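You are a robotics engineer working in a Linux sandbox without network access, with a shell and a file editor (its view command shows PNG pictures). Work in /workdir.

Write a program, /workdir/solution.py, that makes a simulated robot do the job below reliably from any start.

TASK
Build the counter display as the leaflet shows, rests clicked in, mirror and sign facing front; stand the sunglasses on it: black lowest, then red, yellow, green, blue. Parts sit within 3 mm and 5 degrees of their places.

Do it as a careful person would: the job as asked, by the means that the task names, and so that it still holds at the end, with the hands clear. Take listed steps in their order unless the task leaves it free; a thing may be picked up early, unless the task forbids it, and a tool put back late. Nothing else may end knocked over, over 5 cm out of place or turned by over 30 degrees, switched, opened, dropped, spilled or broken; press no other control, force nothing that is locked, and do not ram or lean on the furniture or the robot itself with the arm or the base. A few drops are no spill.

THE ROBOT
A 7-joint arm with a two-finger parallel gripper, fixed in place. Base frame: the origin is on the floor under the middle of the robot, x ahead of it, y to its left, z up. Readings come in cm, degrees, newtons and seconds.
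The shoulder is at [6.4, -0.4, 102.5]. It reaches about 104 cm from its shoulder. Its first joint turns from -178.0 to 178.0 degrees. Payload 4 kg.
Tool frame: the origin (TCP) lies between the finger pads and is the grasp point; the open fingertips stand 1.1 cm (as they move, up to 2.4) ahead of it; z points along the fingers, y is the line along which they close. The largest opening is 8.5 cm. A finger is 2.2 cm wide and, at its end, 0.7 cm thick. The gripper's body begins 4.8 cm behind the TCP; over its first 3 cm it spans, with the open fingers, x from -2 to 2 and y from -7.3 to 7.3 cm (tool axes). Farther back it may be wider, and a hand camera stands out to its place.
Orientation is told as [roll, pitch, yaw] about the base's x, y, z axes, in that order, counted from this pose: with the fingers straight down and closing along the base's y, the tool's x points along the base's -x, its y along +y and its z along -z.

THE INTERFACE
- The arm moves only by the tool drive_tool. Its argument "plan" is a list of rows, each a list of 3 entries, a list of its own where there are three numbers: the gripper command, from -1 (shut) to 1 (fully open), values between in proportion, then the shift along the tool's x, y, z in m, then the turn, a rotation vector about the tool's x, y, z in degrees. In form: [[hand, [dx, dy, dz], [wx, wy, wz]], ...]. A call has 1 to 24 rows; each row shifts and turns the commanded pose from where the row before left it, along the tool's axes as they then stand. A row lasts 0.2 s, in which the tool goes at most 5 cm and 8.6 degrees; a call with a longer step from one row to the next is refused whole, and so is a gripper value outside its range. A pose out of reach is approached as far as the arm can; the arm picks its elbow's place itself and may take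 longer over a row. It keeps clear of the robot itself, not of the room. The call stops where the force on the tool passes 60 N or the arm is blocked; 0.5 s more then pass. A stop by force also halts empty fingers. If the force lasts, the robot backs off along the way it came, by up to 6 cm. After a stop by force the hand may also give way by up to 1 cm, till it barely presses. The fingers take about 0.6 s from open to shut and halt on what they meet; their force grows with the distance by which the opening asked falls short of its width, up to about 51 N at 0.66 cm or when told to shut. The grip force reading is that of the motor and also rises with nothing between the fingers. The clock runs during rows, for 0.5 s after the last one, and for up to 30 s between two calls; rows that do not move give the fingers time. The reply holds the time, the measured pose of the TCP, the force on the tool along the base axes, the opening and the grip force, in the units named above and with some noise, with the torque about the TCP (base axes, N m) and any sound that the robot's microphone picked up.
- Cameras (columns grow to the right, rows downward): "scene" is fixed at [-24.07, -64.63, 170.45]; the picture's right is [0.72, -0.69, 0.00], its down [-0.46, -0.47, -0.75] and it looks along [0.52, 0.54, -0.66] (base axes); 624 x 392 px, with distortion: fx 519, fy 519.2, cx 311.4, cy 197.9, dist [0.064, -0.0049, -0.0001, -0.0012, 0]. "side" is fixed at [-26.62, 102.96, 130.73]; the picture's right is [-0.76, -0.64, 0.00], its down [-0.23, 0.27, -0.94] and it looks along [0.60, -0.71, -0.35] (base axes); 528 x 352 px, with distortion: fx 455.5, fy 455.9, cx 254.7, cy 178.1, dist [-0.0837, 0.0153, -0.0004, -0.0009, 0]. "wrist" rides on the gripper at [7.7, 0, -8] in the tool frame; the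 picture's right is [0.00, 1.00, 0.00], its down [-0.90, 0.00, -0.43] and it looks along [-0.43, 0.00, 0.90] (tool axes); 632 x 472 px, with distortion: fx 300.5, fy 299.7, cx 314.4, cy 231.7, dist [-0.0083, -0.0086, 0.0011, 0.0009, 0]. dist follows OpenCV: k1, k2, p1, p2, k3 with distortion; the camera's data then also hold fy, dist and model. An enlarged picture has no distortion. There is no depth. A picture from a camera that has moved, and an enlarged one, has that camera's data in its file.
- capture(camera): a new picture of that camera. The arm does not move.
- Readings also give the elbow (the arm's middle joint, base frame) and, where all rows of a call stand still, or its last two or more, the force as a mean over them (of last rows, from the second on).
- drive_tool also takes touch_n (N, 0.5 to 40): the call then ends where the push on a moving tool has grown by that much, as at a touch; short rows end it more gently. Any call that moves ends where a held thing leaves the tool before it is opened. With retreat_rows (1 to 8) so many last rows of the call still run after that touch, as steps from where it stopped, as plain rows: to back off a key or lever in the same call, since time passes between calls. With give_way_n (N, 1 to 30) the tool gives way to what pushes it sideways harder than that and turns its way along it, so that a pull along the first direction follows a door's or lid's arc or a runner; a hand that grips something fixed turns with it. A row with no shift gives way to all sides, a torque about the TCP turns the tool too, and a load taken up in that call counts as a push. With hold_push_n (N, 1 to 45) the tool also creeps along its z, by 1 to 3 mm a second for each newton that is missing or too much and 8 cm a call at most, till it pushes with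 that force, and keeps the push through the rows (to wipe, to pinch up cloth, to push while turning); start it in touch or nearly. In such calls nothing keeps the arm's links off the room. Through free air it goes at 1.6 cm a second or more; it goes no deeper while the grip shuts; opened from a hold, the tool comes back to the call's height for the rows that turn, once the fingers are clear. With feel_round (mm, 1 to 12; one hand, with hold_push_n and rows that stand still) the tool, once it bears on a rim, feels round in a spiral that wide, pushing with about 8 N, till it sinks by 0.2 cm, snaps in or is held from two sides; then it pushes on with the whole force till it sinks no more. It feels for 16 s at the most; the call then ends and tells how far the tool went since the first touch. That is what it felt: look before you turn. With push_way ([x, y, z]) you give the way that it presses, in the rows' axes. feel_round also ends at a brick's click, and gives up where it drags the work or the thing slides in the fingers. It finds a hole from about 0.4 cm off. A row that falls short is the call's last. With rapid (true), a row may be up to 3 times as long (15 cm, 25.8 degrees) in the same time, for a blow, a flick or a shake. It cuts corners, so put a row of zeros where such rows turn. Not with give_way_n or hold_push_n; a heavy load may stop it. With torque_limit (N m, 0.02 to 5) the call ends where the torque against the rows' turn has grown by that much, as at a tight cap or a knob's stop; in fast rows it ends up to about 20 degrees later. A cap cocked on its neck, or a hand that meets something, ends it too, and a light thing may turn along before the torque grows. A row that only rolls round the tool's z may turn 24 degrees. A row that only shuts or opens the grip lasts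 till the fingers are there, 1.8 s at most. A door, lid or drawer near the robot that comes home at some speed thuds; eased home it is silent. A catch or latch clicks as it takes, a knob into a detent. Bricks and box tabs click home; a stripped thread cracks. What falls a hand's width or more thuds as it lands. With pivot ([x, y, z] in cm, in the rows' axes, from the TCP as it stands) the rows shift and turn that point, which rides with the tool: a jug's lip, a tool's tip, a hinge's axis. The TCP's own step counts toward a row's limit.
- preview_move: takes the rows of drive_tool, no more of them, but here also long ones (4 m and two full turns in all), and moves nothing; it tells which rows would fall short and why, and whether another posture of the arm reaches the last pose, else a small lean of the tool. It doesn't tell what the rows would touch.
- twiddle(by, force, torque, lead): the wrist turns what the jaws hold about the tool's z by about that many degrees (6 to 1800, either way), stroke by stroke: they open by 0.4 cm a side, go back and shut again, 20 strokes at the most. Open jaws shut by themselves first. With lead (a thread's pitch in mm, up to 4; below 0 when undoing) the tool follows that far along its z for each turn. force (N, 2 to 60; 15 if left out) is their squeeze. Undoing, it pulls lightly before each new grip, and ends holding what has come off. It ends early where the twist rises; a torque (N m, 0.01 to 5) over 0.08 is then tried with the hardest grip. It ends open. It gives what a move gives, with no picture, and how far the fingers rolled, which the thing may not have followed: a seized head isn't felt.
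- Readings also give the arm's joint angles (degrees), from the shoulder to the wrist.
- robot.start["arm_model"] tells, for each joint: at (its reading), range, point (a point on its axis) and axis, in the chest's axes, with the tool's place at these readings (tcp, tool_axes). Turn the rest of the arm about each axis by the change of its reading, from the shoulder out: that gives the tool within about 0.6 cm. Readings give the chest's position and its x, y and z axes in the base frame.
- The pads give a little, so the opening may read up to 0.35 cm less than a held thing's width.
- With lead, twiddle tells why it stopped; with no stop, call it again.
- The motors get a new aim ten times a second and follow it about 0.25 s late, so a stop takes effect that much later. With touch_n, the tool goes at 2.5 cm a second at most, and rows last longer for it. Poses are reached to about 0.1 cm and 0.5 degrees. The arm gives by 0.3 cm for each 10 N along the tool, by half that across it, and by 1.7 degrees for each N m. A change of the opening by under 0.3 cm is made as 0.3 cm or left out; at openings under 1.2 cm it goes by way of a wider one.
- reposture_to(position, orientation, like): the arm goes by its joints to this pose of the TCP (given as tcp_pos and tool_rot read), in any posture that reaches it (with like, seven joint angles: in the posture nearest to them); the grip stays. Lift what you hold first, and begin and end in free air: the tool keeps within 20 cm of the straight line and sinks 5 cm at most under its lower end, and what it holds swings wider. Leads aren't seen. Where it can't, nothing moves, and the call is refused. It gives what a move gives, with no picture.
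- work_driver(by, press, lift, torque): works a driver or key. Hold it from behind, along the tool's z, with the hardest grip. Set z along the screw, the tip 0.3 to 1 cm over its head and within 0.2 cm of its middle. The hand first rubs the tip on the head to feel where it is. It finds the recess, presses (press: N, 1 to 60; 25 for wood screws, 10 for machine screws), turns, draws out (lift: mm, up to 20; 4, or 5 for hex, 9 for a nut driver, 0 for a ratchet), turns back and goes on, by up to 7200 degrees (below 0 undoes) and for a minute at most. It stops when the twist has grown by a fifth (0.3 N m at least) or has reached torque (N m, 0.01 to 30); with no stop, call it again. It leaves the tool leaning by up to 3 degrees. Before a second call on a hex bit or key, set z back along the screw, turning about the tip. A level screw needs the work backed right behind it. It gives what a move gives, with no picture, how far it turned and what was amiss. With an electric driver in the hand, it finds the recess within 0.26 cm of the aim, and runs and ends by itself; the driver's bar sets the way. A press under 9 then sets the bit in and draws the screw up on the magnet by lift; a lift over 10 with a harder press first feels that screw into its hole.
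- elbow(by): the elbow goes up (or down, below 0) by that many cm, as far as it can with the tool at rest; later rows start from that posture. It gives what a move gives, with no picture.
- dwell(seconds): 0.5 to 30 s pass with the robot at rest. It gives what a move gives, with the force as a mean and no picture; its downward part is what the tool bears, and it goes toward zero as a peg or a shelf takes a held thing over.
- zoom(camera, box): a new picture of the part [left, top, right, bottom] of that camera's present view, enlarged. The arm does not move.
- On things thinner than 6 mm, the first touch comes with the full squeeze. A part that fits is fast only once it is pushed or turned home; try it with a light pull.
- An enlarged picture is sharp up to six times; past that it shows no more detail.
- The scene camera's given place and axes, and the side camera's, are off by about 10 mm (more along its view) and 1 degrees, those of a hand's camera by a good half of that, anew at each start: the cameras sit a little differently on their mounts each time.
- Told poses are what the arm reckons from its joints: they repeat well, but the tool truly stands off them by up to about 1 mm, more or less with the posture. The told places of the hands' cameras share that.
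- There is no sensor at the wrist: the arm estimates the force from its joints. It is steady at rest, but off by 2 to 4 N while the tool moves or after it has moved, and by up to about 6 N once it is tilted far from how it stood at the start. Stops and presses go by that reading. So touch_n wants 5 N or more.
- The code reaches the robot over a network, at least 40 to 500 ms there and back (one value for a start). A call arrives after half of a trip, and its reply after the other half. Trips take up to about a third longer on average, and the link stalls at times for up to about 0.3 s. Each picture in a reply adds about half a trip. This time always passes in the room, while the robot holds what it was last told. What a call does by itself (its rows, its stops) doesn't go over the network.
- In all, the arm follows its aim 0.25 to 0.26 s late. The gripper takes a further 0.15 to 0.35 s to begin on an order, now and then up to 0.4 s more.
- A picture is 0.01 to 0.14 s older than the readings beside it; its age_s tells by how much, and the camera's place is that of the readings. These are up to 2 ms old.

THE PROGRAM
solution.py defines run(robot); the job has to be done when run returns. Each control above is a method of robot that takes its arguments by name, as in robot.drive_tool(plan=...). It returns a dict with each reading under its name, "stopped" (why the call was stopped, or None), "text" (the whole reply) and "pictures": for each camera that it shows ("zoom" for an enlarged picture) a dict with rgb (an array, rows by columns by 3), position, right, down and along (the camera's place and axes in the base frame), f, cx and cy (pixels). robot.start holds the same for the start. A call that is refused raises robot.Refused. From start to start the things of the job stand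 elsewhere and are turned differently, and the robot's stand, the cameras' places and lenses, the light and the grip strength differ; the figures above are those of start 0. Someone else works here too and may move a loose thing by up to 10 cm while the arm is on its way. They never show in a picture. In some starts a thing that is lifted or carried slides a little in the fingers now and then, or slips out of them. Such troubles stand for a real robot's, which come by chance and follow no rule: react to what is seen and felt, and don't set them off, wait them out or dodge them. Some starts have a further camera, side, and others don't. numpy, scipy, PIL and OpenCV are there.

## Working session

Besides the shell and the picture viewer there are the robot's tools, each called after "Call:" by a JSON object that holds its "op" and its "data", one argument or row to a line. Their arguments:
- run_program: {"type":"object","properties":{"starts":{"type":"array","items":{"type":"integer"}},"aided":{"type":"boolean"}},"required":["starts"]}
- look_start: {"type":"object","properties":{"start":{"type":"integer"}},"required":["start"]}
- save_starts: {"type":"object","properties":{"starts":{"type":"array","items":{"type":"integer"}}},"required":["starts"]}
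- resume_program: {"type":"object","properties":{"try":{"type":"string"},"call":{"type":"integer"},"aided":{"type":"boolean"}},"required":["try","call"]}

Start 0 reads:
t: 0.0
tcp_pos: [33.35, 31.69, 100.99]
tool_rot: [0.1, 0.0, 0.0]
force: [0.0, 0.0, 0.0]
moment: [0.0, 0.0, 0.0]
width: 8.53
grip_force: 0.1
joint angles: [48.1, 17.0, -1.2, 93.1, 0.3, 69.8, 130.7]
elbow: [14.61, 8.81, 142.7]
chest position: [0.01, -0.0, 102.48]
chest axes: [[1.0, 0.0004, 0.0], [-0.0004, 1.0, 0.0], [0.0, 0.0, 1.0]]
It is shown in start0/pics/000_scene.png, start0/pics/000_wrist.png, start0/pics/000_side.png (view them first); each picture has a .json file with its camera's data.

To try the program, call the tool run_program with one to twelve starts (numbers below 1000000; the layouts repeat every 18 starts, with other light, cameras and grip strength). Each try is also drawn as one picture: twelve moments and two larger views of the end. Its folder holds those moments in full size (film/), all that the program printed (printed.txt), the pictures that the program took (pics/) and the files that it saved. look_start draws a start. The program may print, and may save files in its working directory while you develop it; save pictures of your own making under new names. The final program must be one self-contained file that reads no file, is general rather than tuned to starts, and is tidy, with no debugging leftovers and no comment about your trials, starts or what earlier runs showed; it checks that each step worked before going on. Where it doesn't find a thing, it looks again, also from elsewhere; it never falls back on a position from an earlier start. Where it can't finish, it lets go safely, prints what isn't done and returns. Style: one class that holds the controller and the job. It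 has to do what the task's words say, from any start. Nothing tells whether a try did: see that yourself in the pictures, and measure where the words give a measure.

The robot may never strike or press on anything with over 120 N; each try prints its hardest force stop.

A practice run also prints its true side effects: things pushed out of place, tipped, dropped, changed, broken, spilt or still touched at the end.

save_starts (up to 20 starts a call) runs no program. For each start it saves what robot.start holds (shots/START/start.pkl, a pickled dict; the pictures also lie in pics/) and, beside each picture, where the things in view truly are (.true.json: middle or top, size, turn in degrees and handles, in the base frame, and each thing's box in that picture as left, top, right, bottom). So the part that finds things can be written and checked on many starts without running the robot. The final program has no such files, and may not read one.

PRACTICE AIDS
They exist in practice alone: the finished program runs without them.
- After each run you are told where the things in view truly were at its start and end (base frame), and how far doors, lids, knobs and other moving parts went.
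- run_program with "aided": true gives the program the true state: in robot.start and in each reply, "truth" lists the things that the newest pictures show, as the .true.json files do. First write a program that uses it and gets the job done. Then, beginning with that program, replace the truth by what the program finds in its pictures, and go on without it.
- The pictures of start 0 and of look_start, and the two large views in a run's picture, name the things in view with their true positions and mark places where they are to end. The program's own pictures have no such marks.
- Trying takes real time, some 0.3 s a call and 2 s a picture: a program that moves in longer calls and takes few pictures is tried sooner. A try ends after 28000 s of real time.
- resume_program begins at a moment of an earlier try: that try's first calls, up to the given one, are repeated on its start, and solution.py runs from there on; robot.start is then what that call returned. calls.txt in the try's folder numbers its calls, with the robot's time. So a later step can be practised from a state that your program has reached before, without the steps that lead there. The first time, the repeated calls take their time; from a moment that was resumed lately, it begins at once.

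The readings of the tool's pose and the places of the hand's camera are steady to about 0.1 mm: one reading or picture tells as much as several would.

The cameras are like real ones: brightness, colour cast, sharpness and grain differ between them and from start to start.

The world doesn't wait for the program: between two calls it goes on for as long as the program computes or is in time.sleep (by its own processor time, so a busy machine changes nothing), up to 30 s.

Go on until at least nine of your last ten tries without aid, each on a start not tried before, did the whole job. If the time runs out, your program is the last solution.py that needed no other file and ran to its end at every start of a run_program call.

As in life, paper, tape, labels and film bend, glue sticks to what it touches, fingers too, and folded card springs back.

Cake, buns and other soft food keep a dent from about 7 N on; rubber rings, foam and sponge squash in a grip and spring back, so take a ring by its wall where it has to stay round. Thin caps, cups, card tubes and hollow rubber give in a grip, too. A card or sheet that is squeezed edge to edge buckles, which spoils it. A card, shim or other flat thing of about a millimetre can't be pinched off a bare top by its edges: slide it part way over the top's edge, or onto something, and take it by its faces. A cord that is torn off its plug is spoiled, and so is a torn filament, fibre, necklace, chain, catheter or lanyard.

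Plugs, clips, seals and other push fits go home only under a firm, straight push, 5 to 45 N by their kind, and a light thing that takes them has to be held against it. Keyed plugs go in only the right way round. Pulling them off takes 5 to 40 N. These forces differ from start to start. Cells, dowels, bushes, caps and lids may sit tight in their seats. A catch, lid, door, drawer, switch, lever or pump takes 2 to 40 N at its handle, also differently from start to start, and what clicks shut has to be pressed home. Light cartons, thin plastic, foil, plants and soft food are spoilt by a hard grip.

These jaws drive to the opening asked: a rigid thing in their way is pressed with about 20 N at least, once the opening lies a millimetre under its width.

```bash
cd /workdir; ls -laR . | head -50; for f in start0/pics/*.json; do echo $f; cat $f; echo; done; nproc; free -g; python3 -c "import numpy, scipy, cv2, PIL; print(numpy.__version__, scipy.__version__, cv2.__version__, PIL.__version__)"; python3 --version; pip list 2>/dev/null
```

```text
.:
total 16
drwxr-xr-x  4 agent agent 4096 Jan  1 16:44 .
drwxr-xr-x 22 root  root  4096 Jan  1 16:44 ..
drwxr-xr-x  2 agent agent 4096 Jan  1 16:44 pics
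drwxr-xr-x  3 agent agent 4096 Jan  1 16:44 start0

./pics:
total 8
drwxr-xr-x 2 agent agent 4096 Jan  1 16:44 .
drwxr-xr-x 4 agent agent 4096 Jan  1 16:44 ..

./start0:
total 12
drwxr-xr-x 3 agent agent 4096 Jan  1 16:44 .
drwxr-xr-x 4 agent agent 4096 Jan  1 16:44 ..
drwxr-xr-x 2 agent agent 4096 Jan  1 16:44 pics

./start0/pics:
total 1176
drwxr-xr-x 2 agent agent   4096 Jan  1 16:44 .
drwxr-xr-x 3 agent agent   4096 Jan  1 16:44 ..
-rw-r--r-- 1 agent agent    277 Jan  1  1970 000_scene.json
-rw-r--r-- 1 agent agent 431476 Jan  1  1970 000_scene.png
-rw-r--r-- 1 agent agent    278 Jan  1  1970 000_side.json
-rw-r--r-- 1 agent agent 281700 Jan  1  1970 000_side.png
-rw-r--r-- 1 agent agent    271 Jan  1  1970 000_wrist.json
-rw-r--r-- 1 agent agent 463869 Jan  1  1970 000_wrist.png
start0/pics/000_scene.json
{"position": [-24.07, -64.63, 170.45], "right": [0.7198, -0.6942, 0.0], "down": [-0.4577, -0.4746, -0.7519], "along": [0.5219, 0.5412, -0.6593], "f": 519.0, "cx": 311.4, "cy": 197.9, "fy": 519.2, "dist": [0.064, -0.0049, -0.0001, -0.0012, 0], "model": "radial", "age_s": 0.102}
start0/pics/000_side.json
{"position": [-26.62, 102.96, 130.73], "right": [-0.7643, -0.6449, 0.0], "down": [-0.2279, 0.2701, -0.9355], "along": [0.6033, -0.715, -0.3534], "f": 455.5, "cx": 254.7, "cy": 178.1, "fy": 455.9, "dist": [-0.0837, 0.0153, -0.0004, -0.0009, 0], "model": "radial", "age_s": 0.094}
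start0/pics/000_wrist.json
{"position": [25.74, 31.71, 109.05], "right": [-0.0002, 1.0, 0.0016], "down": [0.903, -0.0005, 0.4297], "along": [0.4297, 0.0015, -0.903], "f": 300.5, "cx": 314.4, "cy": 231.7, "fy": 299.7, "dist": [-0.0083, -0.0086, 0.0011, 0.0009, 0], "model": "radial", "age_s": 0.045}
2
               total        used        free      shared  buff/cache   available
Mem:               3           0           3           0           0           3
Swap:              0           0           0
2.3.5 1.16.1 4.12.0 12.3.0
Python 3.13.15
```

View /workdir/start0/pics/000_scene.png

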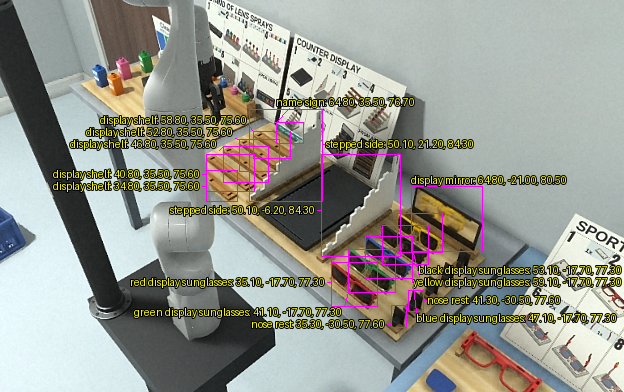

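View /workdir/start0/pics/000_wrist.png

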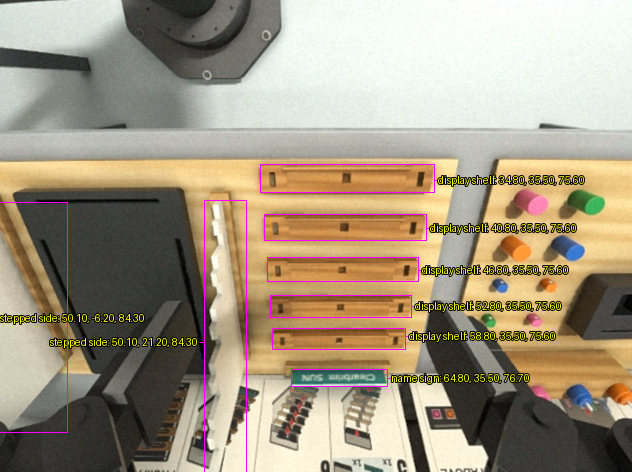

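View /workdir/start0/pics/000_side.png

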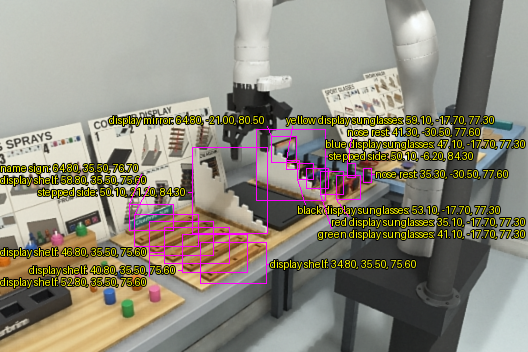

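Call:
{"op": "save_starts", "data": {
  "starts": [0,1,2,3,4,5,6,7,8,9,10,11,12,13,14,15,16,17]
}}

```text
shots/0: start.pkl, pics/000_scene.true.json, pics/000_wrist.true.json, pics/000_side.true.json
shots/1: start.pkl, pics/000_scene.true.json, pics/000_wrist.true.json, pics/000_side.true.json
shots/2: start.pkl, pics/000_scene.true.json, pics/000_wrist.true.json, pics/000_side.true.json
shots/3: start.pkl, pics/000_scene.true.json, pics/000_wrist.true.json, pics/000_side.true.json
shots/4: start.pkl, pics/000_scene.true.json, pics/000_wrist.true.json, pics/000_side.true.json
shots/5: start.pkl, pics/000_scene.true.json, pics/000_wrist.true.json, pics/000_side.true.json
shots/6: start.pkl, pics/000_scene.true.json, pics/000_wrist.true.json, pics/000_side.true.json
shots/7: start.pkl, pics/000_scene.true.json, pics/000_wrist.true.json, pics/000_side.true.json
shots/8: start.pkl, pics/000_scene.true.json, pics/000_wrist.true.json, pics/000_side.true.json
shots/9: start.pkl, pics/000_scene.true.json, pics/000_wrist.true.json, pics/000_side.true.json
shots/10: start.pkl, pics/000_scene.true.json, pics/000_wrist.true.json, pics/000_side.true.json
shots/11: start.pkl, pics/000_scene.true.json, pics/000_wrist.true.json, pics/000_side.true.json
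shots/12: start.pkl, pics/000_scene.true.json, pics/000_wrist.true.json, pics/000_side.true.json
shots/13: start.pkl, pics/000_scene.true.json, pics/000_wrist.true.json, pics/000_side.true.json
shots/14: start.pkl, pics/000_scene.true.json, pics/000_wrist.true.json, pics/000_side.true.json
shots/15: start.pkl, pics/000_scene.true.json, pics/000_wrist.true.json, pics/000_side.true.json
shots/16: start.pkl, pics/000_scene.true.json, pics/000_wrist.true.json, pics/000_side.true.json
shots/17: start.pkl, pics/000_scene.true.json, pics/000_wrist.true.json, pics/000_side.true.json
```

Call:
{"op": "look_start", "data": {
  "start": 1
}}

```text
t: 0.0
tcp_pos: [52.59, -13.62, 100.64]
tool_rot: [0.0, 0.0, 0.0]
force: [0.0, 0.0, 0.0]
moment: [0.0, 0.0, 0.0]
width: 8.53
grip_force: 0.0
joint angles: [9.6, 29.4, 42.5, 81.4, -19.9, 76.9, -146.3]
elbow: [26.79, 2.79, 138.91]
chest position: [-0.01, -0.0, 102.5]
chest axes: [[1.0, 0.0004, 0.0], [-0.0004, 1.0, 0.0], [0.0, 0.0, 1.0]]
pictures: runs/002_start1/pics/000_scene.png, runs/002_start1/pics/000_wrist.png, runs/002_start1/pics/000_side.png
```

```bash
cd /workdir; ls shots/0/pics; cat shots/0/pics/000_scene.true.json; echo; python3 -c "
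import pickle
d=pickle.load(open('shots/0/start.pkl','rb'))
for k,v in d.items():
    if k!='pictures': print(k, v)
for k,v in d['pictures'].items():
    print(k,{a:b for a,b in v.items() if a!='rgb'})
"
```

```text
000_scene.json
000_scene.png
000_scene.true.json
000_side.json
000_side.png
000_side.true.json
000_wrist.json
000_wrist.png
000_wrist.true.json
{"time_s": 0.0, "things": [{"name": "stepped side", "centre": [50.1, 21.2, 84.3], "size": [0.6, 26.0, 18.6], "yaw": -90.0, "tilt": 0, "foot_top_z": [75.0, 93.6], "box": [249, 109, 322, 201]}, {"name": "stepped side", "centre": [50.1, -6.2, 84.3], "size": [0.6, 26.0, 18.6], "yaw": -90.0, "tilt": 0, "foot_top_z": [75.0, 93.6], "box": [321, 154, 400, 256]}, {"name": "display shelf", "centre": [34.8, 35.5, 75.6], "size": [19.0, 3.0, 1.5], "yaw": -90.0, "tilt": 0, "foot_top_z": [74.9, 76.4], "box": [206, 170, 237, 201]}, {"name": "black display sunglasses", "centre": [53.1, -17.7, 77.3], "size": [13.6, 1.1, 4.8], "yaw": -90.0, "tilt": 4, "foot_top_z": [74.9, 79.8], "box": [382, 225, 428, 264]}, {"name": "display shelf", "centre": [40.8, 35.5, 75.6], "size": [19.0, 3.0, 1.5], "yaw": -90.0, "tilt": 0, "foot_top_z": [74.9, 76.4], "box": [206, 154, 254, 191]}, {"name": "red display sunglasses", "centre": [35.1, -17.7, 77.3], "size": [13.6, 1.1, 4.8], "yaw": -90.0, "tilt": 4, "foot_top_z": [74.9, 79.8], "box": [331, 262, 377, 306]}, {"name": "display shelf", "centre": [46.8, 35.5, 75.6], "size": [19.0, 3.0, 1.5], "yaw": -90.0, "tilt": 0, "foot_top_z": [74.9, 76.4], "box": [223, 146, 268, 182]}, {"name": "yellow display sunglasses", "centre": [59.1, -17.7, 77.3], "size": [13.6, 1.1, 4.8], "yaw": -90.0, "tilt": 4, "foot_top_z": [74.9, 79.8], "box": [397, 213, 442, 252]}, {"name": "display shelf", "centre": [52.8, 35.5, 75.6], "size":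 [19.0, 3.0, 1.5], "yaw": -90.0, "tilt": 0, "foot_top_z": [74.9, 76.4], "box": [239, 139, 279, 171]}, {"name": "green display sunglasses", "centre": [41.1, -17.7, 77.3], "size": [13.6, 1.1, 4.8], "yaw": -90.0, "tilt": 4, "foot_top_z": [74.9, 79.8], "box": [348, 249, 395, 292]}, {"name": "display shelf", "centre": [58.8, 35.5, 75.6], "size": [19.0, 3.0, 1.5], "yaw": -90.0, "tilt": 0, "foot_top_z": [74.9, 76.4], "box": [253, 131, 290, 158]}, {"name": "blue display sunglasses", "centre": [47.1, -17.7, 77.3], "size": [13.6, 1.1, 4.8], "yaw": -90.0, "tilt": 4, "foot_top_z": [74.9, 79.8], "box": [365, 236, 412, 278]}, {"name": "display mirror", "centre": [64.8, -21.0, 80.5], "size": [19.0, 0.3, 11.0], "yaw": -90.0, "tilt": 0, "foot_top_z": [75.0, 86.0], "box": [411, 186, 482, 251]}, {"name": "name sign", "centre": [64.8, 35.5, 76.7], "size": [14.0, 0.3, 3.4], "yaw": -90.0, "tilt": 0, "foot_top_z": [75.0, 78.4], "box": [276, 122, 303, 143]}, {"name": "nose rest", "centre": [35.3, -30.5, 77.6], "size": [2.8, 2.0, 4.9], "yaw": -90.0, "tilt": 0, "foot_top_z": [75.1, 80.0], "box": [391, 305, 406, 327]}, {"name": "nose rest", "centre": [41.3, -30.5, 77.6], "size": [2.8, 2.0, 4.9], "yaw": -90.0, "tilt": 0, "foot_top_z": [75.1, 80.0], "box": [408, 290, 423, 311]}]}
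stopped None
text t: 0.0
tcp_pos: [33.35, 31.69, 100.99]
tool_rot: [0.1, 0.0, 0.0]
force: [0.0, 0.0, 0.0]
moment: [0.0, 0.0, 0.0]
width: 8.53
grip_force: 0.1
joint angles: [48.1, 17.0, -1.2, 93.1, 0.3, 69.8, 130.7]
elbow: [14.61, 8.81, 142.7]
chest position: [0.01, -0.0, 102.48]
chest axes: [[1.0, 0.0004, 0.0], [-0.0004, 1.0, 0.0], [0.0, 0.0, 1.0]]
t 0.0
tcp_pos [33.35, 31.69, 100.99]
tool_rot [0.1, 0.0, 0.0]
force [0.0, 0.0, 0.0]
moment [0.0, 0.0, 0.0]
width 8.53
grip_force 0.1
joint angles [48.1, 17.0, -1.2, 93.1, 0.3, 69.8, 130.7]
elbow [14.61, 8.81, 142.7]
chest position [0.01, -0.0, 102.48]
chest axes [[1.0, 0.0004, 0.0], [-0.0004, 1.0, 0.0], [0.0, 0.0, 1.0]]
arm_model {'at': [48.05, 16.96, -1.2, 93.13, 0.33, 69.79, 130.67], 'range': [[-175.0, 175.0], [-126.0, 126.0], [-175.0, 175.0], [2.0, 145.0], [-175.0, 175.0], [-117.0, 117.0], [-175.0, 175.0]], 'point': [[6.0, 0.0, -12.84], [6.4, -0.36, 0.0], [10.97, 3.78, 20.12], [14.59, 8.76, 40.25], [26.87, 24.02, 33.1], [33.34, 31.58, 29.46], [33.34, 31.63, 12.71]], 'axis': [[0.0, 0.0, 1.0], [-0.7438, 0.6684, 0.0], [-0.1949, -0.2169, -0.9565], [-0.757, 0.6533, 0.0061], [-0.612, -0.7124, 0.3434], [-0.7583, 0.6519, 0.0008], [-0.0008, -0.0021, 1.0]], 'slides': [False, False, False, False, False, False, False], 'tcp': [33.35, 31.66, -1.49], 'tool_axes': [[-1.0, 0.0003, -0.0008], [0.0003, 1.0, 0.0021], [0.0008, 0.0021, -1.0]]}
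scene {'position': array([-24.07, -64.63, 170.45]), 'right': array([ 0.7198, -0.6942,  0.    ]), 'down': array([-0.4577, -0.4746, -0.7519]), 'along': array([ 0.5219,  0.5412, -0.6593]), 'f': 519.0, 'cx': 311.4, 'cy': 197.9, 'fy': 519.2, 'dist': array([ 0.064 , -0.0049, -0.0001, -0.0012,  0.    ]), 'model': 'radial', 'age_s': 0.102}
wrist {'position': array([ 25.74,  31.71, 109.05]), 'right': array([-2.0e-04,  1.0e+00,  1.6e-03]), 'down': array([ 9.030e-01, -5.000e-04,  4.297e-01]), 'along': array([ 0.4297,  0.0015, -0.903 ]), 'f': 300.5, 'cx': 314.4, 'cy': 231.7, 'fy': 299.7, 'dist': array([-0.0083, -0.0086,  0.0011,  0.0009,  0.    ]), 'model': 'radial', 'age_s': 0.045}
side {'position': array([-26.62, 102.96, 130.73]), 'right': array([-0.7643, -0.6449,  0.    ]), 'down': array([-0.2279,  0.2701, -0.9355]), 'along': array([ 0.6033, -0.715 , -0.3534]), 'f': 455.5, 'cx': 254.7, 'cy': 178.1, 'fy': 455.9, 'dist': array([-0.0837,  0.0153, -0.0004, -0.0009,  0.    ]), 'model': 'radial', 'age_s': 0.094}
```

View /workdir/runs/002_start1/pics/000_scene.png

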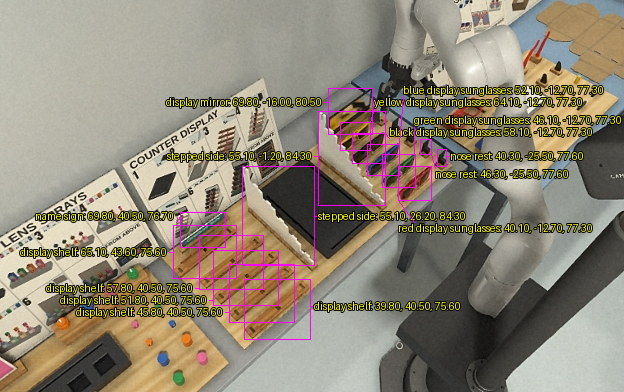

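View /workdir/runs/002_start1/pics/000_wrist.png

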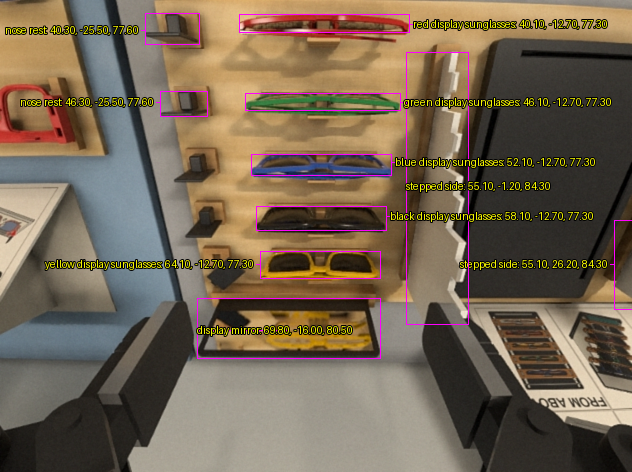

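```bash
cd /workdir; cat > tab.py <<'E'
import json,glob,pickle
for s in range(18):
    th={}
    for f in glob.glob(f'shots/{s}/pics/*.true.json'):
        for t in json.load(open(f))['things']:
            th[(t['name'],tuple(t['centre']))]=t
    d=pickle.load(open(f'shots/{s}/start.pkl','rb'))
    print('---',s,d['tcp_pos'],d['tool_rot'],d['chest position'],list(d['pictures']), d['pictures']['scene']['position'])
    if s<7:
      for k in sorted(th):
        t=th[k]; print('  ',t['name'],t['centre'],t['size'],t['yaw'],t['tilt'],t['foot_top_z'], {a:b for a,b in t.items() if a not in('name','centre','size','yaw','tilt','foot_top_z','box')} or '')
E
python3 tab.py
```

```text
--- 0 [33.35, 31.69, 100.99] [0.1, 0.0, 0.0] [0.01, -0.0, 102.48] ['scene', 'wrist', 'side'] [-24.07 -64.63 170.45]
   black display sunglasses [53.1, -17.7, 77.3] [13.6, 1.1, 4.8] -90.0 4 [74.9, 79.8] 
   blue display sunglasses [47.1, -17.7, 77.3] [13.6, 1.1, 4.8] -90.0 4 [74.9, 79.8] 
   display mirror [64.8, -21.0, 80.5] [19.0, 0.3, 11.0] -90.0 0 [75.0, 86.0] 
   display shelf [34.8, 35.5, 75.6] [19.0, 3.0, 1.5] -90.0 0 [74.9, 76.4] 
   display shelf [40.8, 35.5, 75.6] [19.0, 3.0, 1.5] -90.0 0 [74.9, 76.4] 
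   display shelf [46.8, 35.5, 75.6] [19.0, 3.0, 1.5] -90.0 0 [74.9, 76.4] 
   display shelf [52.8, 35.5, 75.6] [19.0, 3.0, 1.5] -90.0 0 [74.9, 76.4] 
   display shelf [58.8, 35.5, 75.6] [19.0, 3.0, 1.5] -90.0 0 [74.9, 76.4] 
   green display sunglasses [41.1, -17.7, 77.3] [13.6, 1.1, 4.8] -90.0 4 [74.9, 79.8] 
   name sign [64.8, 35.5, 76.7] [14.0, 0.3, 3.4] -90.0 0 [75.0, 78.4] 
   nose rest [35.3, -30.5, 77.6] [2.8, 2.0, 4.9] -90.0 0 [75.1, 80.0] 
   nose rest [41.3, -30.5, 77.6] [2.8, 2.0, 4.9] -90.0 0 [75.1, 80.0] 
   red display sunglasses [35.1, -17.7, 77.3] [13.6, 1.1, 4.8] -90.0 4 [74.9, 79.8] 
   stepped side [50.1, -6.2, 84.3] [0.6, 26.0, 18.6] -90.0 0 [75.0, 93.6] 
   stepped side [50.1, 21.2, 84.3] [0.6, 26.0, 18.6] -90.0 0 [75.0, 93.6] 
   yellow display sunglasses [59.1, -17.7, 77.3] [13.6, 1.1, 4.8] -90.0 4 [74.9, 79.8] 
--- 1 [52.59, -13.62, 100.64] [0.0, 0.0, 0.0] [-0.01, -0.0, 102.5] ['scene', 'wrist', 'side'] [ -1.34  69.77 196.71]
   black display sunglasses [58.1, -12.7, 77.3] [13.6, 1.1, 4.8] -90.0 4 [74.9, 79.8] 
   blue display sunglasses [52.1, -12.7, 77.3] [13.6, 1.1, 4.8] -90.0 4 [74.9, 79.8] 
   display mirror [69.8, -16.0, 80.5] [19.0, 0.3, 11.0] -90.0 0 [75.0, 86.0] 
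   display shelf [39.8, 40.5, 75.6] [19.0, 3.0, 1.5] -90.0 0 [74.9, 76.4] 
   display shelf [45.8, 40.5, 75.6] [19.0, 3.0, 1.5] -90.0 0 [74.9, 76.4] 
   display shelf [51.8, 40.5, 75.6] [19.0, 3.0, 1.5] -90.0 0 [74.9, 76.4] 
   display shelf [57.8, 40.5, 75.6] [19.0, 3.0, 1.5] -90.0 0 [74.9, 76.4] 
   display shelf [65.1, 43.6, 75.6] [19.0, 3.0, 1.5] 93.0 0 [74.9, 76.4] 
   green display sunglasses [46.1, -12.7, 77.3] [13.6, 1.1, 4.8] -90.0 4 [74.9, 79.8] 
   name sign [69.8, 40.5, 76.7] [14.0, 0.3, 3.4] -90.0 0 [75.0, 78.4] 
   nose rest [40.3, -25.5, 77.6] [2.8, 2.0, 4.9] -90.0 0 [75.1, 80.0] 
   nose rest [46.3, -25.5, 77.6] [2.8, 2.0, 4.9] -90.0 0 [75.1, 80.0] 
   red display sunglasses [40.1, -12.7, 77.3] [13.6, 1.1, 4.8] -90.0 4 [74.9, 79.8] 
   stepped side [55.1, -1.2, 84.3] [0.6, 26.0, 18.6] -90.0 0 [75.0, 93.6] 
   stepped side [55.1, 26.2, 84.3] [0.6, 26.0, 18.6] -90.0 0 [75.0, 93.6] 
   yellow display sunglasses [64.1, -12.7, 77.3] [13.6, 1.1, 4.8] -90.0 4 [74.9, 79.8] 
--- 2 [38.14, 26.15, 108.95] [0.1, -0.2, 0.1] [0.0, -0.01, 102.48] ['scene', 'wrist', 'side'] [  4.1  -55.73 149.85]
   black display sunglasses [53.1, -22.7, 77.3] [13.6, 1.1, 4.8] -90.0 4 [74.9, 79.8] 
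   blue display sunglasses [47.1, -22.7, 77.3] [13.6, 1.1, 4.8] -90.0 4 [74.9, 79.8] 
   display mirror [64.8, -26.0, 80.5] [19.0, 0.3, 11.0] -90.0 0 [75.0, 86.0] 
   display shelf [34.8, 30.5, 75.6] [19.0, 3.0, 1.5] -90.0 0 [74.9, 76.4] 
   display shelf [40.8, 30.5, 75.6] [19.0, 3.0, 1.5] -90.0 0 [74.9, 76.4] 
   display shelf [46.8, 30.5, 75.6] [19.0, 3.0, 1.5] -90.0 0 [74.9, 76.4] 
   display shelf [52.8, 30.5, 75.6] [19.0, 3.0, 1.5] -90.0 0 [74.9, 76.4] 
   display shelf [58.8, 30.5, 75.6] [19.0, 3.0, 1.5] -90.0 0 [74.9, 76.4] 
   green display sunglasses [41.1, -22.7, 77.3] [13.6, 1.1, 4.8] -90.0 4 [74.9, 79.8] 
   name sign [64.8, 30.5, 76.7] [14.0, 0.3, 3.4] -90.0 0 [75.0, 78.4] 
   nose rest [35.3, -35.5, 77.6] [2.8, 2.0, 4.9] -90.0 0 [75.1, 80.0] 
   nose rest [41.3, -35.5, 77.6] [2.8, 2.0, 4.9] -90.0 0 [75.1, 80.0] 
   red display sunglasses [35.1, -22.7, 77.3] [13.6, 1.1, 4.8] -90.0 4 [74.9, 79.8] 
   stepped side [50.1, -11.2, 84.3] [0.6, 26.0, 18.6] -90.0 0 [75.0, 93.6] 
   stepped side [50.1, 16.2, 84.3] [0.6, 26.0, 18.6] -90.0 0 [75.0, 93.6] 
   yellow display sunglasses [59.1, -22.7, 77.3] [13.6, 1.1, 4.8] -90.0 4 [74.9, 79.8] 
--- 3 [23.62, 39.47, 104.11] [0.0, 0.0, -0.1] [-0.01, 0.01, 102.49] ['scene', 'wrist', 'side'] [ 26.82  90.11 138.17]
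   black display sunglasses [63.1, -7.7, 77.3] [13.6, 1.1, 4.8] -90.0 4 [74.9, 79.8] 
   blue display sunglasses [57.1, -7.7, 77.3] [13.6, 1.1, 4.8] -90.0 4 [74.9, 79.8] 
   display mirror [74.8, -11.0, 80.5] [19.0, 0.3, 11.0] -90.0 0 [75.0, 86.0] 
   display shelf [44.8, 45.5, 75.6] [19.0, 3.0, 1.5] -90.0 0 [74.9, 76.4] 
   display shelf [50.8, 45.5, 75.6] [19.0, 3.0, 1.5] -90.0 0 [74.9, 76.4] 
   display shelf [56.8, 45.5, 75.6] [19.0, 3.0, 1.5] -90.0 0 [74.9, 76.4] 
   display shelf [62.8, 45.5, 75.6] [19.0, 3.0, 1.5] -90.0 0 [74.9, 76.4] 
   display shelf [68.8, 45.5, 75.6] [19.0, 3.0, 1.5] -90.0 0 [74.9, 76.4] 
   green display sunglasses [51.1, -7.7, 77.3] [13.6, 1.1, 4.8] -90.0 4 [74.9, 79.8] 
   name sign [74.8, 45.5, 76.7] [14.0, 0.3, 3.4] -90.0 0 [75.0, 78.4] 
   nose rest [45.3, -20.5, 77.6] [2.8, 2.0, 4.9] -90.0 0 [75.1, 80.0] 
   nose rest [51.3, -20.5, 77.6] [2.8, 2.0, 4.9] -90.0 0 [75.1, 80.0] 
   red display sunglasses [45.1, -7.7, 77.3] [13.6, 1.1, 4.8] -90.0 4 [74.9, 79.8] 
   stepped side [60.1, 3.8, 84.3] [0.6, 26.0, 18.6] -90.0 0 [75.0, 93.6] 
   stepped side [60.1, 31.2, 84.3] [0.6, 26.0, 18.6] -90.0 0 [75.0, 93.6] 
   yellow display sunglasses [69.1, -7.7, 77.3] [13.6, 1.1, 4.8] -90.0 4 [74.9, 79.8] 
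--- 4 [29.2, 33.6, 104.61] [0.1, 0.0, 0.0] [-0.0, -0.01, 102.48] ['scene', 'wrist', 'side'] [-11.37 -54.33 183.72]
   black display sunglasses [53.1, -12.7, 77.3] [13.6, 1.1, 4.8] -90.0 4 [74.9, 79.8] 
   blue display sunglasses [47.1, -12.7, 77.3] [13.6, 1.1, 4.8] -90.0 4 [74.9, 79.8] 
   display mirror [64.8, -16.0, 80.5] [19.0, 0.3, 11.0] -90.0 0 [75.0, 86.0] 
   display shelf [34.8, 40.5, 75.6] [19.0, 3.0, 1.5] -90.0 0 [74.9, 76.4] 
   display shelf [40.8, 40.5, 75.6] [19.0, 3.0, 1.5] -90.0 0 [74.9, 76.4] 
   display shelf [46.8, 40.5, 75.6] [19.0, 3.0, 1.5] -90.0 0 [74.9, 76.4] 
   display shelf [52.8, 40.5, 75.6] [19.0, 3.0, 1.5] -90.0 0 [74.9, 76.4] 
   display shelf [58.8, 40.5, 75.6] [19.0, 3.0, 1.5] -90.0 0 [74.9, 76.4] 
   green display sunglasses [41.1, -12.7, 77.3] [13.6, 1.1, 4.8] -90.0 4 [74.9, 79.8] 
   name sign [64.8, 40.5, 76.7] [14.0, 0.3, 3.4] -90.0 0 [75.0, 78.4] 
   nose rest [35.3, -25.5, 77.6] [2.8, 2.0, 4.9] -90.0 0 [75.1, 80.0] 
   nose rest [41.3, -25.5, 77.6] [2.8, 2.0, 4.9] -90.0 0 [75.1, 80.0] 
   red display sunglasses [35.1, -12.7, 77.3] [13.6, 1.1, 4.8] -90.0 4 [74.9, 79.8] 
   stepped side [50.1, -1.2, 84.3] [0.6, 26.0, 18.6] -90.0 0 [75.0, 93.6] 
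   stepped side [50.1, 26.2, 84.3] [0.6, 26.0, 18.6] -90.0 0 [75.0, 93.6] 
   yellow display sunglasses [59.1, -12.7, 77.3] [13.6, 1.1, 4.8] -90.0 4 [74.9, 79.8] 
--- 5 [44.59, 26.04, 107.8] [0.0, 0.0, 0.0] [0.01, -0.0, 102.47] ['scene', 'wrist', 'side'] [ 12.56 -30.18 163.8 ]
   black display sunglasses [63.1, -12.7, 77.3] [13.6, 1.1, 4.8] -90.0 4 [74.9, 79.8] 
   blue display sunglasses [57.1, -12.7, 77.3] [13.6, 1.1, 4.8] -90.0 4 [74.9, 79.8] 
   display mirror [74.8, -16.0, 80.5] [19.0, 0.3, 11.0] -90.0 0 [75.0, 86.0] 
   display shelf [44.8, 40.5, 75.6] [19.0, 3.0, 1.5] -90.0 0 [74.9, 76.4] 
   display shelf [50.8, 40.5, 75.6] [19.0, 3.0, 1.5] -90.0 0 [74.9, 76.4] 
   display shelf [56.8, 40.5, 75.6] [19.0, 3.0, 1.5] -90.0 0 [74.9, 76.4] 
   display shelf [62.8, 40.5, 75.6] [19.0, 3.0, 1.5] -90.0 0 [74.9, 76.4] 
   display shelf [68.8, 40.5, 75.6] [19.0, 3.0, 1.5] -90.0 0 [74.9, 76.4] 
   green display sunglasses [51.1, -12.7, 77.3] [13.6, 1.1, 4.8] -90.0 4 [74.9, 79.8] 
   name sign [74.8, 40.5, 76.7] [14.0, 0.3, 3.4] -90.0 0 [75.0, 78.4] 
   nose rest [45.3, -25.5, 77.6] [2.8, 2.0, 4.9] -90.0 0 [75.1, 80.0] 
   nose rest [51.3, -25.5, 77.6] [2.8, 2.0, 4.9] -90.0 0 [75.1, 80.0] 
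   red display sunglasses [45.1, -12.7, 77.3] [13.6, 1.1, 4.8] -90.0 4 [74.9, 79.8] 
   stepped side [60.1, -1.2, 84.3] [0.6, 26.0, 18.6] -90.0 0 [75.0, 93.6] 
   stepped side [60.1, 26.2, 84.3] [0.6, 26.0, 18.6] -90.0 0 [75.0, 93.6] 
   yellow display sunglasses [69.1, -12.7, 77.3] [13.6, 1.1, 4.8] -90.0 4 [74.9, 79.8] 
--- 6 [26.69, 37.43, 101.58] [0.0, 0.0, -0.1] [-0.0, 0.02, 102.49] ['scene', 'wrist', 'side'] [ 34.1   88.72 148.63]
   black display sunglasses [63.1, -2.7, 77.3] [13.6, 1.1, 4.8] -90.0 4 [74.9, 79.8] 
   blue display sunglasses [57.1, -2.7, 77.3] [13.6, 1.1, 4.8] -90.0 4 [74.9, 79.8] 
   display mirror [74.8, -6.0, 80.5] [19.0, 0.3, 11.0] -90.0 0 [75.0, 86.0] 
   display shelf [44.8, 50.5, 75.6] [19.0, 3.0, 1.5] -90.0 0 [74.9, 76.4] 
   display shelf [50.8, 50.5, 75.6] [19.0, 3.0, 1.5] -90.0 0 [74.9, 76.4] 
   display shelf [56.8, 50.5, 75.6] [19.0, 3.0, 1.5] -90.0 0 [74.9, 76.4] 
   display shelf [62.8, 50.5, 75.6] [19.0, 3.0, 1.5] -90.0 0 [74.9, 76.4] 
   display shelf [68.8, 50.5, 75.6] [19.0, 3.0, 1.5] -90.0 0 [74.9, 76.4] 
   green display sunglasses [51.1, -2.7, 77.3] [13.6, 1.1, 4.8] -90.0 4 [74.9, 79.8] 
   name sign [74.8, 50.5, 76.7] [14.0, 0.3, 3.4] -90.0 0 [75.0, 78.4] 
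   nose rest [45.3, -15.5, 77.6] [2.8, 2.0, 4.9] -90.0 0 [75.1, 80.0] 
   nose rest [51.3, -15.5, 77.6] [2.8, 2.0, 4.9] -90.0 0 [75.1, 80.0] 
   red display sunglasses [45.1, -2.7, 77.3] [13.6, 1.1, 4.8] -90.0 4 [74.9, 79.8] 
   stepped side [60.1, 8.8, 84.3] [0.6, 26.0, 18.6] -90.0 0 [75.0, 93.6] 
   stepped side [60.1, 36.2, 84.3] [0.6, 26.0, 18.6] -90.0 0 [75.0, 93.6] 
   yellow display sunglasses [69.1, -2.7, 77.3] [13.6, 1.1, 4.8] -90.0 4 [74.9, 79.8] 
--- 7 [54.43, 6.95, 102.02] [0.0, 0.0, 0.0] [0.02, -0.0, 102.49] ['scene', 'wrist', 'side'] [-24.69  97.   166.86]
--- 8 [46.48, 28.11, 102.24] [0.0, 0.0, 0.0] [0.0, 0.01, 102.46] ['scene', 'wrist', 'side'] [ -2.12 -50.65 135.97]
--- 9 [48.24, 2.62, 107.42] [0.0, 0.0, 0.0] [-0.01, -0.01, 102.47] ['scene', 'wrist', 'side'] [-24.7   89.45 152.07]
--- 10 [46.36, -28.36, 105.01] [0.0, 0.0, 0.0] [0.01, 0.0, 102.49] ['scene', 'wrist', 'side'] [ 22.2   98.39 178.15]
--- 11 [42.46, 17.65, 104.03] [0.1, -0.1, -0.3] [0.01, 0.0, 102.49] ['scene', 'wrist', 'side'] [ -7.77 -47.61 151.78]
--- 12 [50.11, -21.03, 103.03] [0.0, 0.0, 0.0] [0.0, 0.01, 102.48] ['scene', 'wrist', 'side'] [  6.32  67.21 192.1 ]
--- 13 [39.58, 23.42, 109.65] [0.0, 0.1, -0.1] [0.0, -0.01, 102.49] ['scene', 'wrist', 'side'] [ 19.8  -35.66 162.19]
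--- 14 [45.35, 2.63, 105.26] [0.0, 0.0, 0.0] [-0.0, 0.01, 102.46] ['scene', 'wrist', 'side'] [ 12.87  61.9  160.55]
--- 15 [47.72, 25.95, 105.8] [0.0, 0.0, 0.0] [-0.0, 0.0, 102.48] ['scene', 'wrist', 'side'] [  9.84  79.08 135.05]
--- 16 [29.9, 34.88, 98.7] [0.0, 0.1, 0.0] [-0.01, 0.0, 102.48] ['scene', 'wrist', 'side'] [  4.42 -51.22 134.86]
--- 17 [25.06, 33.71, 99.69] [0.1, 0.0, 0.0] [0.0, -0.01, 102.46] ['scene', 'wrist', 'side'] [ 18.55 -31.47 163.35]
```

```bash
cd /workdir; cat > mont.py <<'E'
import sys,cv2,numpy as np
def mont(files,out,cols=3,scale=1.0):
    ims=[cv2.imread(f) for f in files]
    h=max(i.shape[0] for i in ims); w=max(i.shape[1] for i in ims)
    rows=(len(ims)+cols-1)//cols
    M=np.zeros((rows*h,cols*w,3),np.uint8)
    for k,i in enumerate(ims):
        r,c=divmod(k,cols); M[r*h:r*h+i.shape[0],c*w:c*w+i.shape[1]]=i
    if scale!=1: M=cv2.resize(M,None,fx=scale,fy=scale,interpolation=cv2.INTER_AREA if scale<1 else cv2.INTER_CUBIC)
    cv2.imwrite(out,M)
if __name__=='__main__':
    mont(sys.argv[4:],sys.argv[1],int(sys.argv[2]),float(sys.argv[3]))
E
mkdir -p v; python3 mont.py v/a.png 3 1 shots/{0,1,2,3,4,5,6,7,8}/pics/000_scene.png; python3 mont.py v/b.png 3 1 shots/{9,10,11,12,13,14,15,16,17}/pics/000_scene.png
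```

```text
(no output)
```

View /workdir/v/a.png

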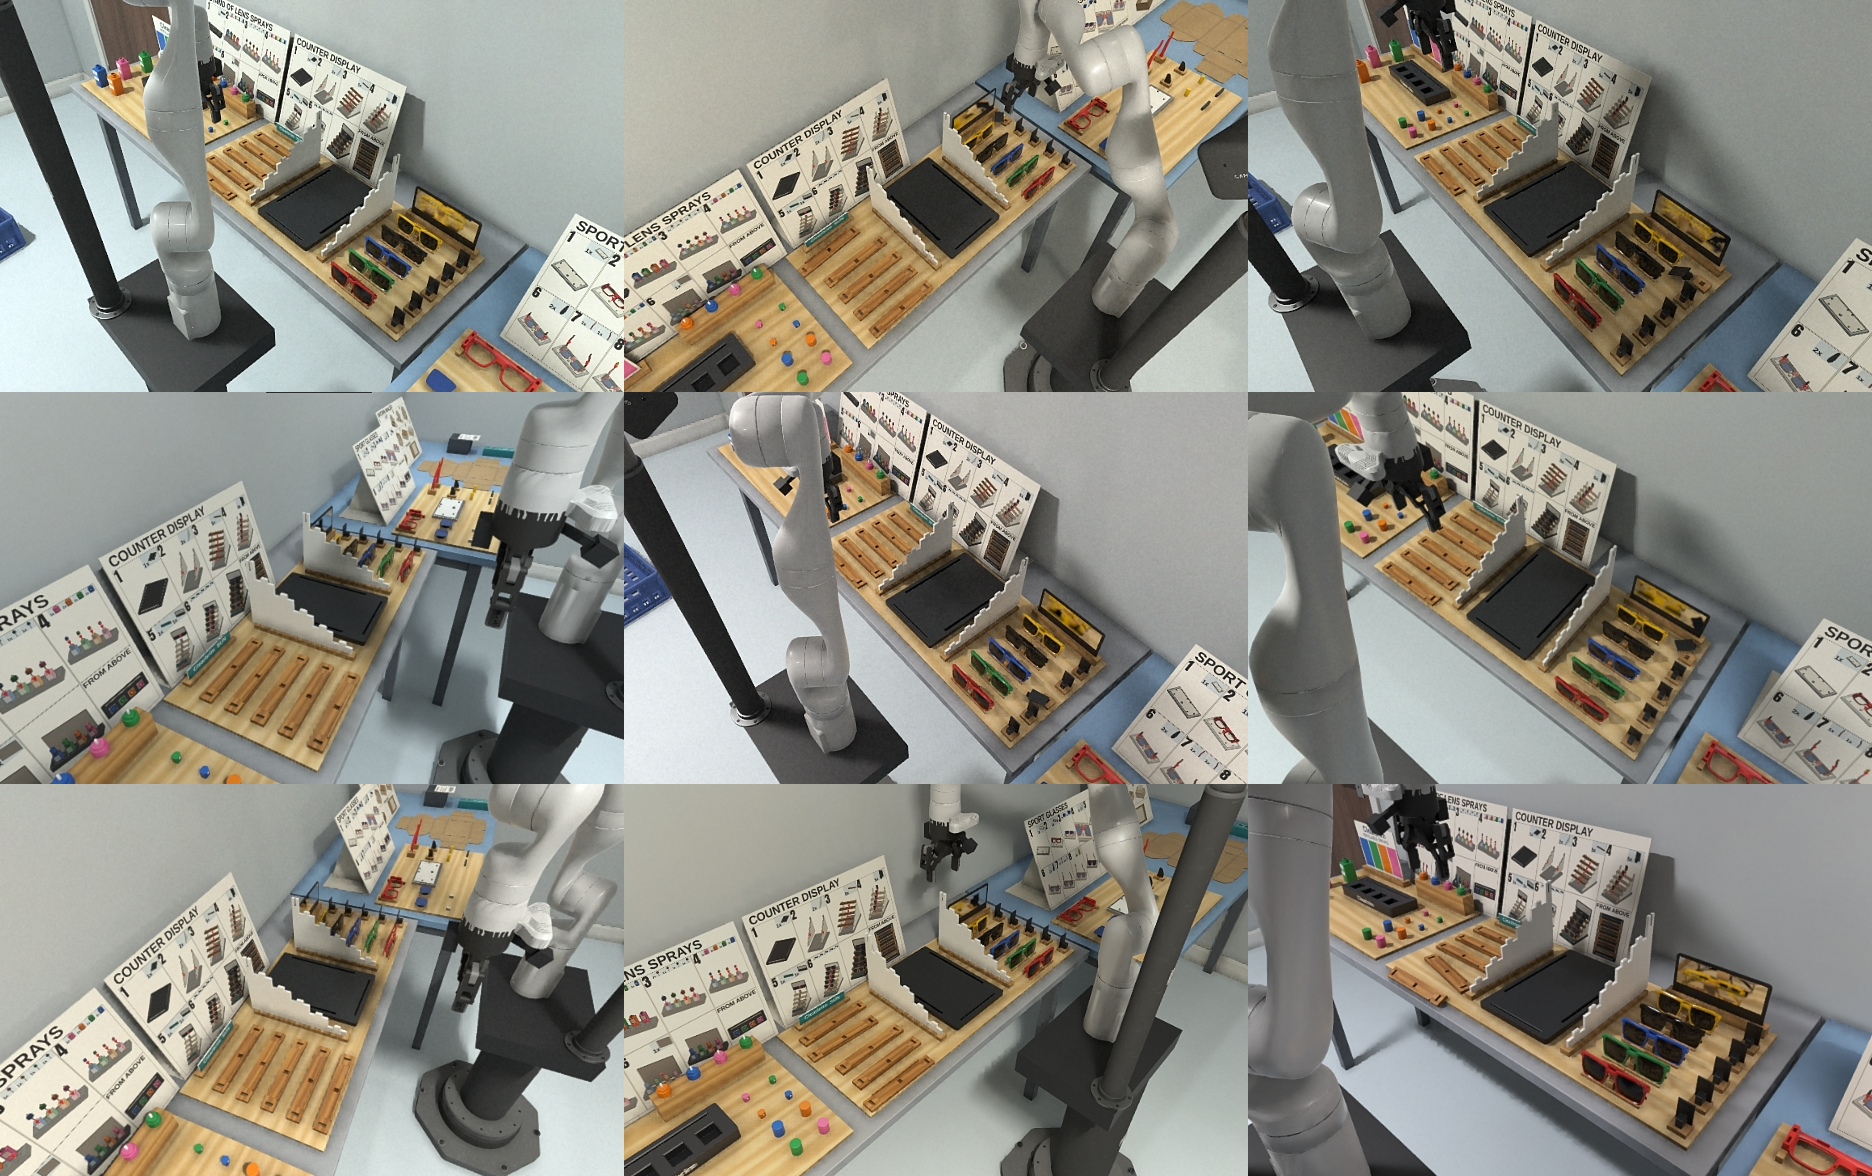

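```bash
cd /workdir; cat > tab.py <<'E'
import json,glob,pickle,sys
import numpy as np
nom=None
for s in [0]+[int(a) for a in sys.argv[1:]]:
    th={}
    for f in glob.glob(f'shots/{s}/pics/*.true.json'):
        for t in json.load(open(f))['things']:
            th[(t['name'],tuple(t['centre']))]=t
    d=pickle.load(open(f'shots/{s}/start.pkl','rb'))
    sides=[t for t in th.values() if t['name']=='stepped side']
    c=np.mean([t['centre'] for t in sides],0); c[2]=0
    rel=[(t['name'],np.round(np.array(t['centre'])-c,1),t['yaw'],t['tilt']) for t in th.values()]
    if nom is None: nom=rel; print(*sorted([(a,list(map(float,b)),c_,d_) for a,b,c_,d_ in rel]),sep='\n')
    print('---',s,c,len(th),d['tcp_pos'],d['joint angles'],list(d['pictures']))
    for r in rel:
        if not any(r[0]==n[0] and np.abs(r[1]-n[1]).max()<0.15 and r[2]==n[2] for n in nom): print('    ',r)
E
python3 tab.py $(seq 1 17)
```

```text
('black display sunglasses', [3.0, -25.2, 77.3], -90.0, 4)
('blue display sunglasses', [-3.0, -25.2, 77.3], -90.0, 4)
('display mirror', [14.7, -28.5, 80.5], -90.0, 0)
('display shelf', [-15.3, 28.0, 75.6], -90.0, 0)
('display shelf', [-9.3, 28.0, 75.6], -90.0, 0)
('display shelf', [-3.3, 28.0, 75.6], -90.0, 0)
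('display shelf', [2.7, 28.0, 75.6], -90.0, 0)
('display shelf', [8.7, 28.0, 75.6], -90.0, 0)
('green display sunglasses', [-9.0, -25.2, 77.3], -90.0, 4)
('name sign', [14.7, 28.0, 76.7], -90.0, 0)
('nose rest', [-14.8, -38.0, 77.6], -90.0, 0)
('nose rest', [-8.8, -38.0, 77.6], -90.0, 0)
('red display sunglasses', [-15.0, -25.2, 77.3], -90.0, 4)
('stepped side', [0.0, -13.7, 84.3], -90.0, 0)
('stepped side', [0.0, 13.7, 84.3], -90.0, 0)
('yellow display sunglasses', [9.0, -25.2, 77.3], -90.0, 4)
--- 0 [50.1  7.5  0. ] 16 [33.35, 31.69, 100.99] [48.1, 17.0, -1.2, 93.1, 0.3, 69.8, 130.7] ['scene', 'wrist', 'side']
--- 1 [55.1 12.5  0. ] 16 [52.59, -13.62, 100.64] [9.6, 29.4, 42.5, 81.4, -19.9, 76.9, -146.3] ['scene', 'wrist', 'side']
     ('display shelf', array([10. , 31.1, 75.6]), 93.0, 0)
--- 2 [50.1  2.5  0. ] 16 [38.14, 26.15, 108.95] [28.6, 14.6, -13.9, 82.0, 3.6, 83.7, 137.6] ['scene', 'wrist', 'side']
--- 3 [60.1 17.5  0. ] 16 [23.62, 39.47, 104.11] [64.9, 17.6, -1.1, 86.2, 0.3, 76.2, 113.8] ['scene', 'wrist', 'side']
--- 4 [50.1 12.5  0. ] 16 [29.2, 33.6, 104.61] [53.0, 14.3, -2.8, 89.9, 0.7, 75.8, 124.1] ['scene', 'wrist', 'side']
--- 5 [60.1 12.5  0. ] 16 [44.59, 26.04, 107.8] [23.2, 22.4, -16.7, 73.7, 6.3, 84.9, 140.8] ['scene', 'wrist', 'side']
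--- 6 [60.1 22.5  0. ] 16 [26.69, 37.43, 101.58] [59.3, 18.0, -2.1, 90.6, 0.6, 71.5, 118.4] ['scene', 'wrist', 'side']
--- 7 [45.1 17.5  0. ] 16 [54.43, 6.95, 102.02] [-22.3, 36.0, -55.5, 76.4, 29.2, 82.3, 148.3] ['scene', 'wrist', 'side']
     ('display shelf', array([-15.6,  30.2,  75.6]), 89.0, 0)
     ('display shelf', array([ 3.9, 30.1, 75.6]), -93.0, 0)
     ('display shelf', array([ 9.8, 28.5, 75.6]), -89.0, 0)
--- 8 [60.1  7.5  0. ] 16 [46.48, 28.11, 102.24] [26.6, 27.1, -13.0, 76.2, 6.0, 77.3, 140.5] ['scene', 'wrist', 'side']
     ('display shelf', array([-18.2,  26.6,  75.3]), -89.0, 24)
     ('display shelf', array([-10.5,  25.3,  75.6]), 79.0, 0)
--- 9 [60.1 12.5  0. ] 16 [48.24, 2.62, 107.42] [-35.0, 25.3, -59.6, 81.7, 21.7, 85.2, 156.0] ['scene', 'wrist', 'side']
     ('display shelf', array([-4.1, 25.6, 75.6]), -87.0, 0)
--- 10 [55.1 12.5  0. ] 16 [46.36, -28.36, 105.01] [-17.7, 26.8, 29.3, 73.3, -12.9, 83.1, -134.1] ['scene', 'wrist', 'side']
     ('display shelf', array([-16.4,  22.2,  75.6]), 86.0, 0)
--- 11 [50.1  2.5  0. ] 16 [42.46, 17.65, 104.03] [-1.5, 17.5, -36.5, 90.5, 10.7, 75.4, 143.3] ['scene', 'wrist', 'side']
     ('display shelf', array([ 8.1, 34. , 75.6]), 91.0, 0)
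     ('nose rest', array([-12.6, -39.9,  75.9]), -71.0, 90)
--- 12 [50.1  2.5  0. ] 16 [50.11, -21.03, 103.03] [-2.5, 28.0, 38.2, 77.5, -17.1, 80.3, -139.7] ['scene', 'wrist', 'side']
--- 13 [65.1  7.5  0. ] 16 [39.58, 23.42, 109.65] [18.7, 14.6, -21.4, 81.3, 5.3, 85.1, 140.0] ['scene', 'wrist', 'side']
     ('display shelf', array([-4.2, 24.8, 75.6]), -87.0, 0)
--- 14 [50.1 12.5  0. ] 16 [45.35, 2.63, 105.26] [129.8, -43.6, 80.5, 93.0, 43.0, 94.3, 131.3] ['scene', 'wrist', 'side']
     ('nose rest', array([-13. , -36. ,  75.9]), 20.0, 90)
--- 15 [55.1 12.5  0. ] 16 [47.72, 25.95, 105.8] [21.3, 26.4, -17.6, 71.2, 7.8, 83.5, 142.0] ['scene', 'wrist', 'side']
     ('nose rest', array([-10. , -35.7,  75.9]), -49.0, 90)
--- 16 [60.1 12.5  0. ] 16 [29.9, 34.88, 98.7] [54.9, 18.8, -0.7, 94.9, 0.2, 66.3, 124.4] ['scene', 'wrist', 'side']
--- 17 [60.1 17.5  0. ] 16 [25.06, 33.71, 99.69] [59.7, 13.7, -0.7, 100.2, 0.1, 66.1, 119.5] ['scene', 'wrist', 'side']
```

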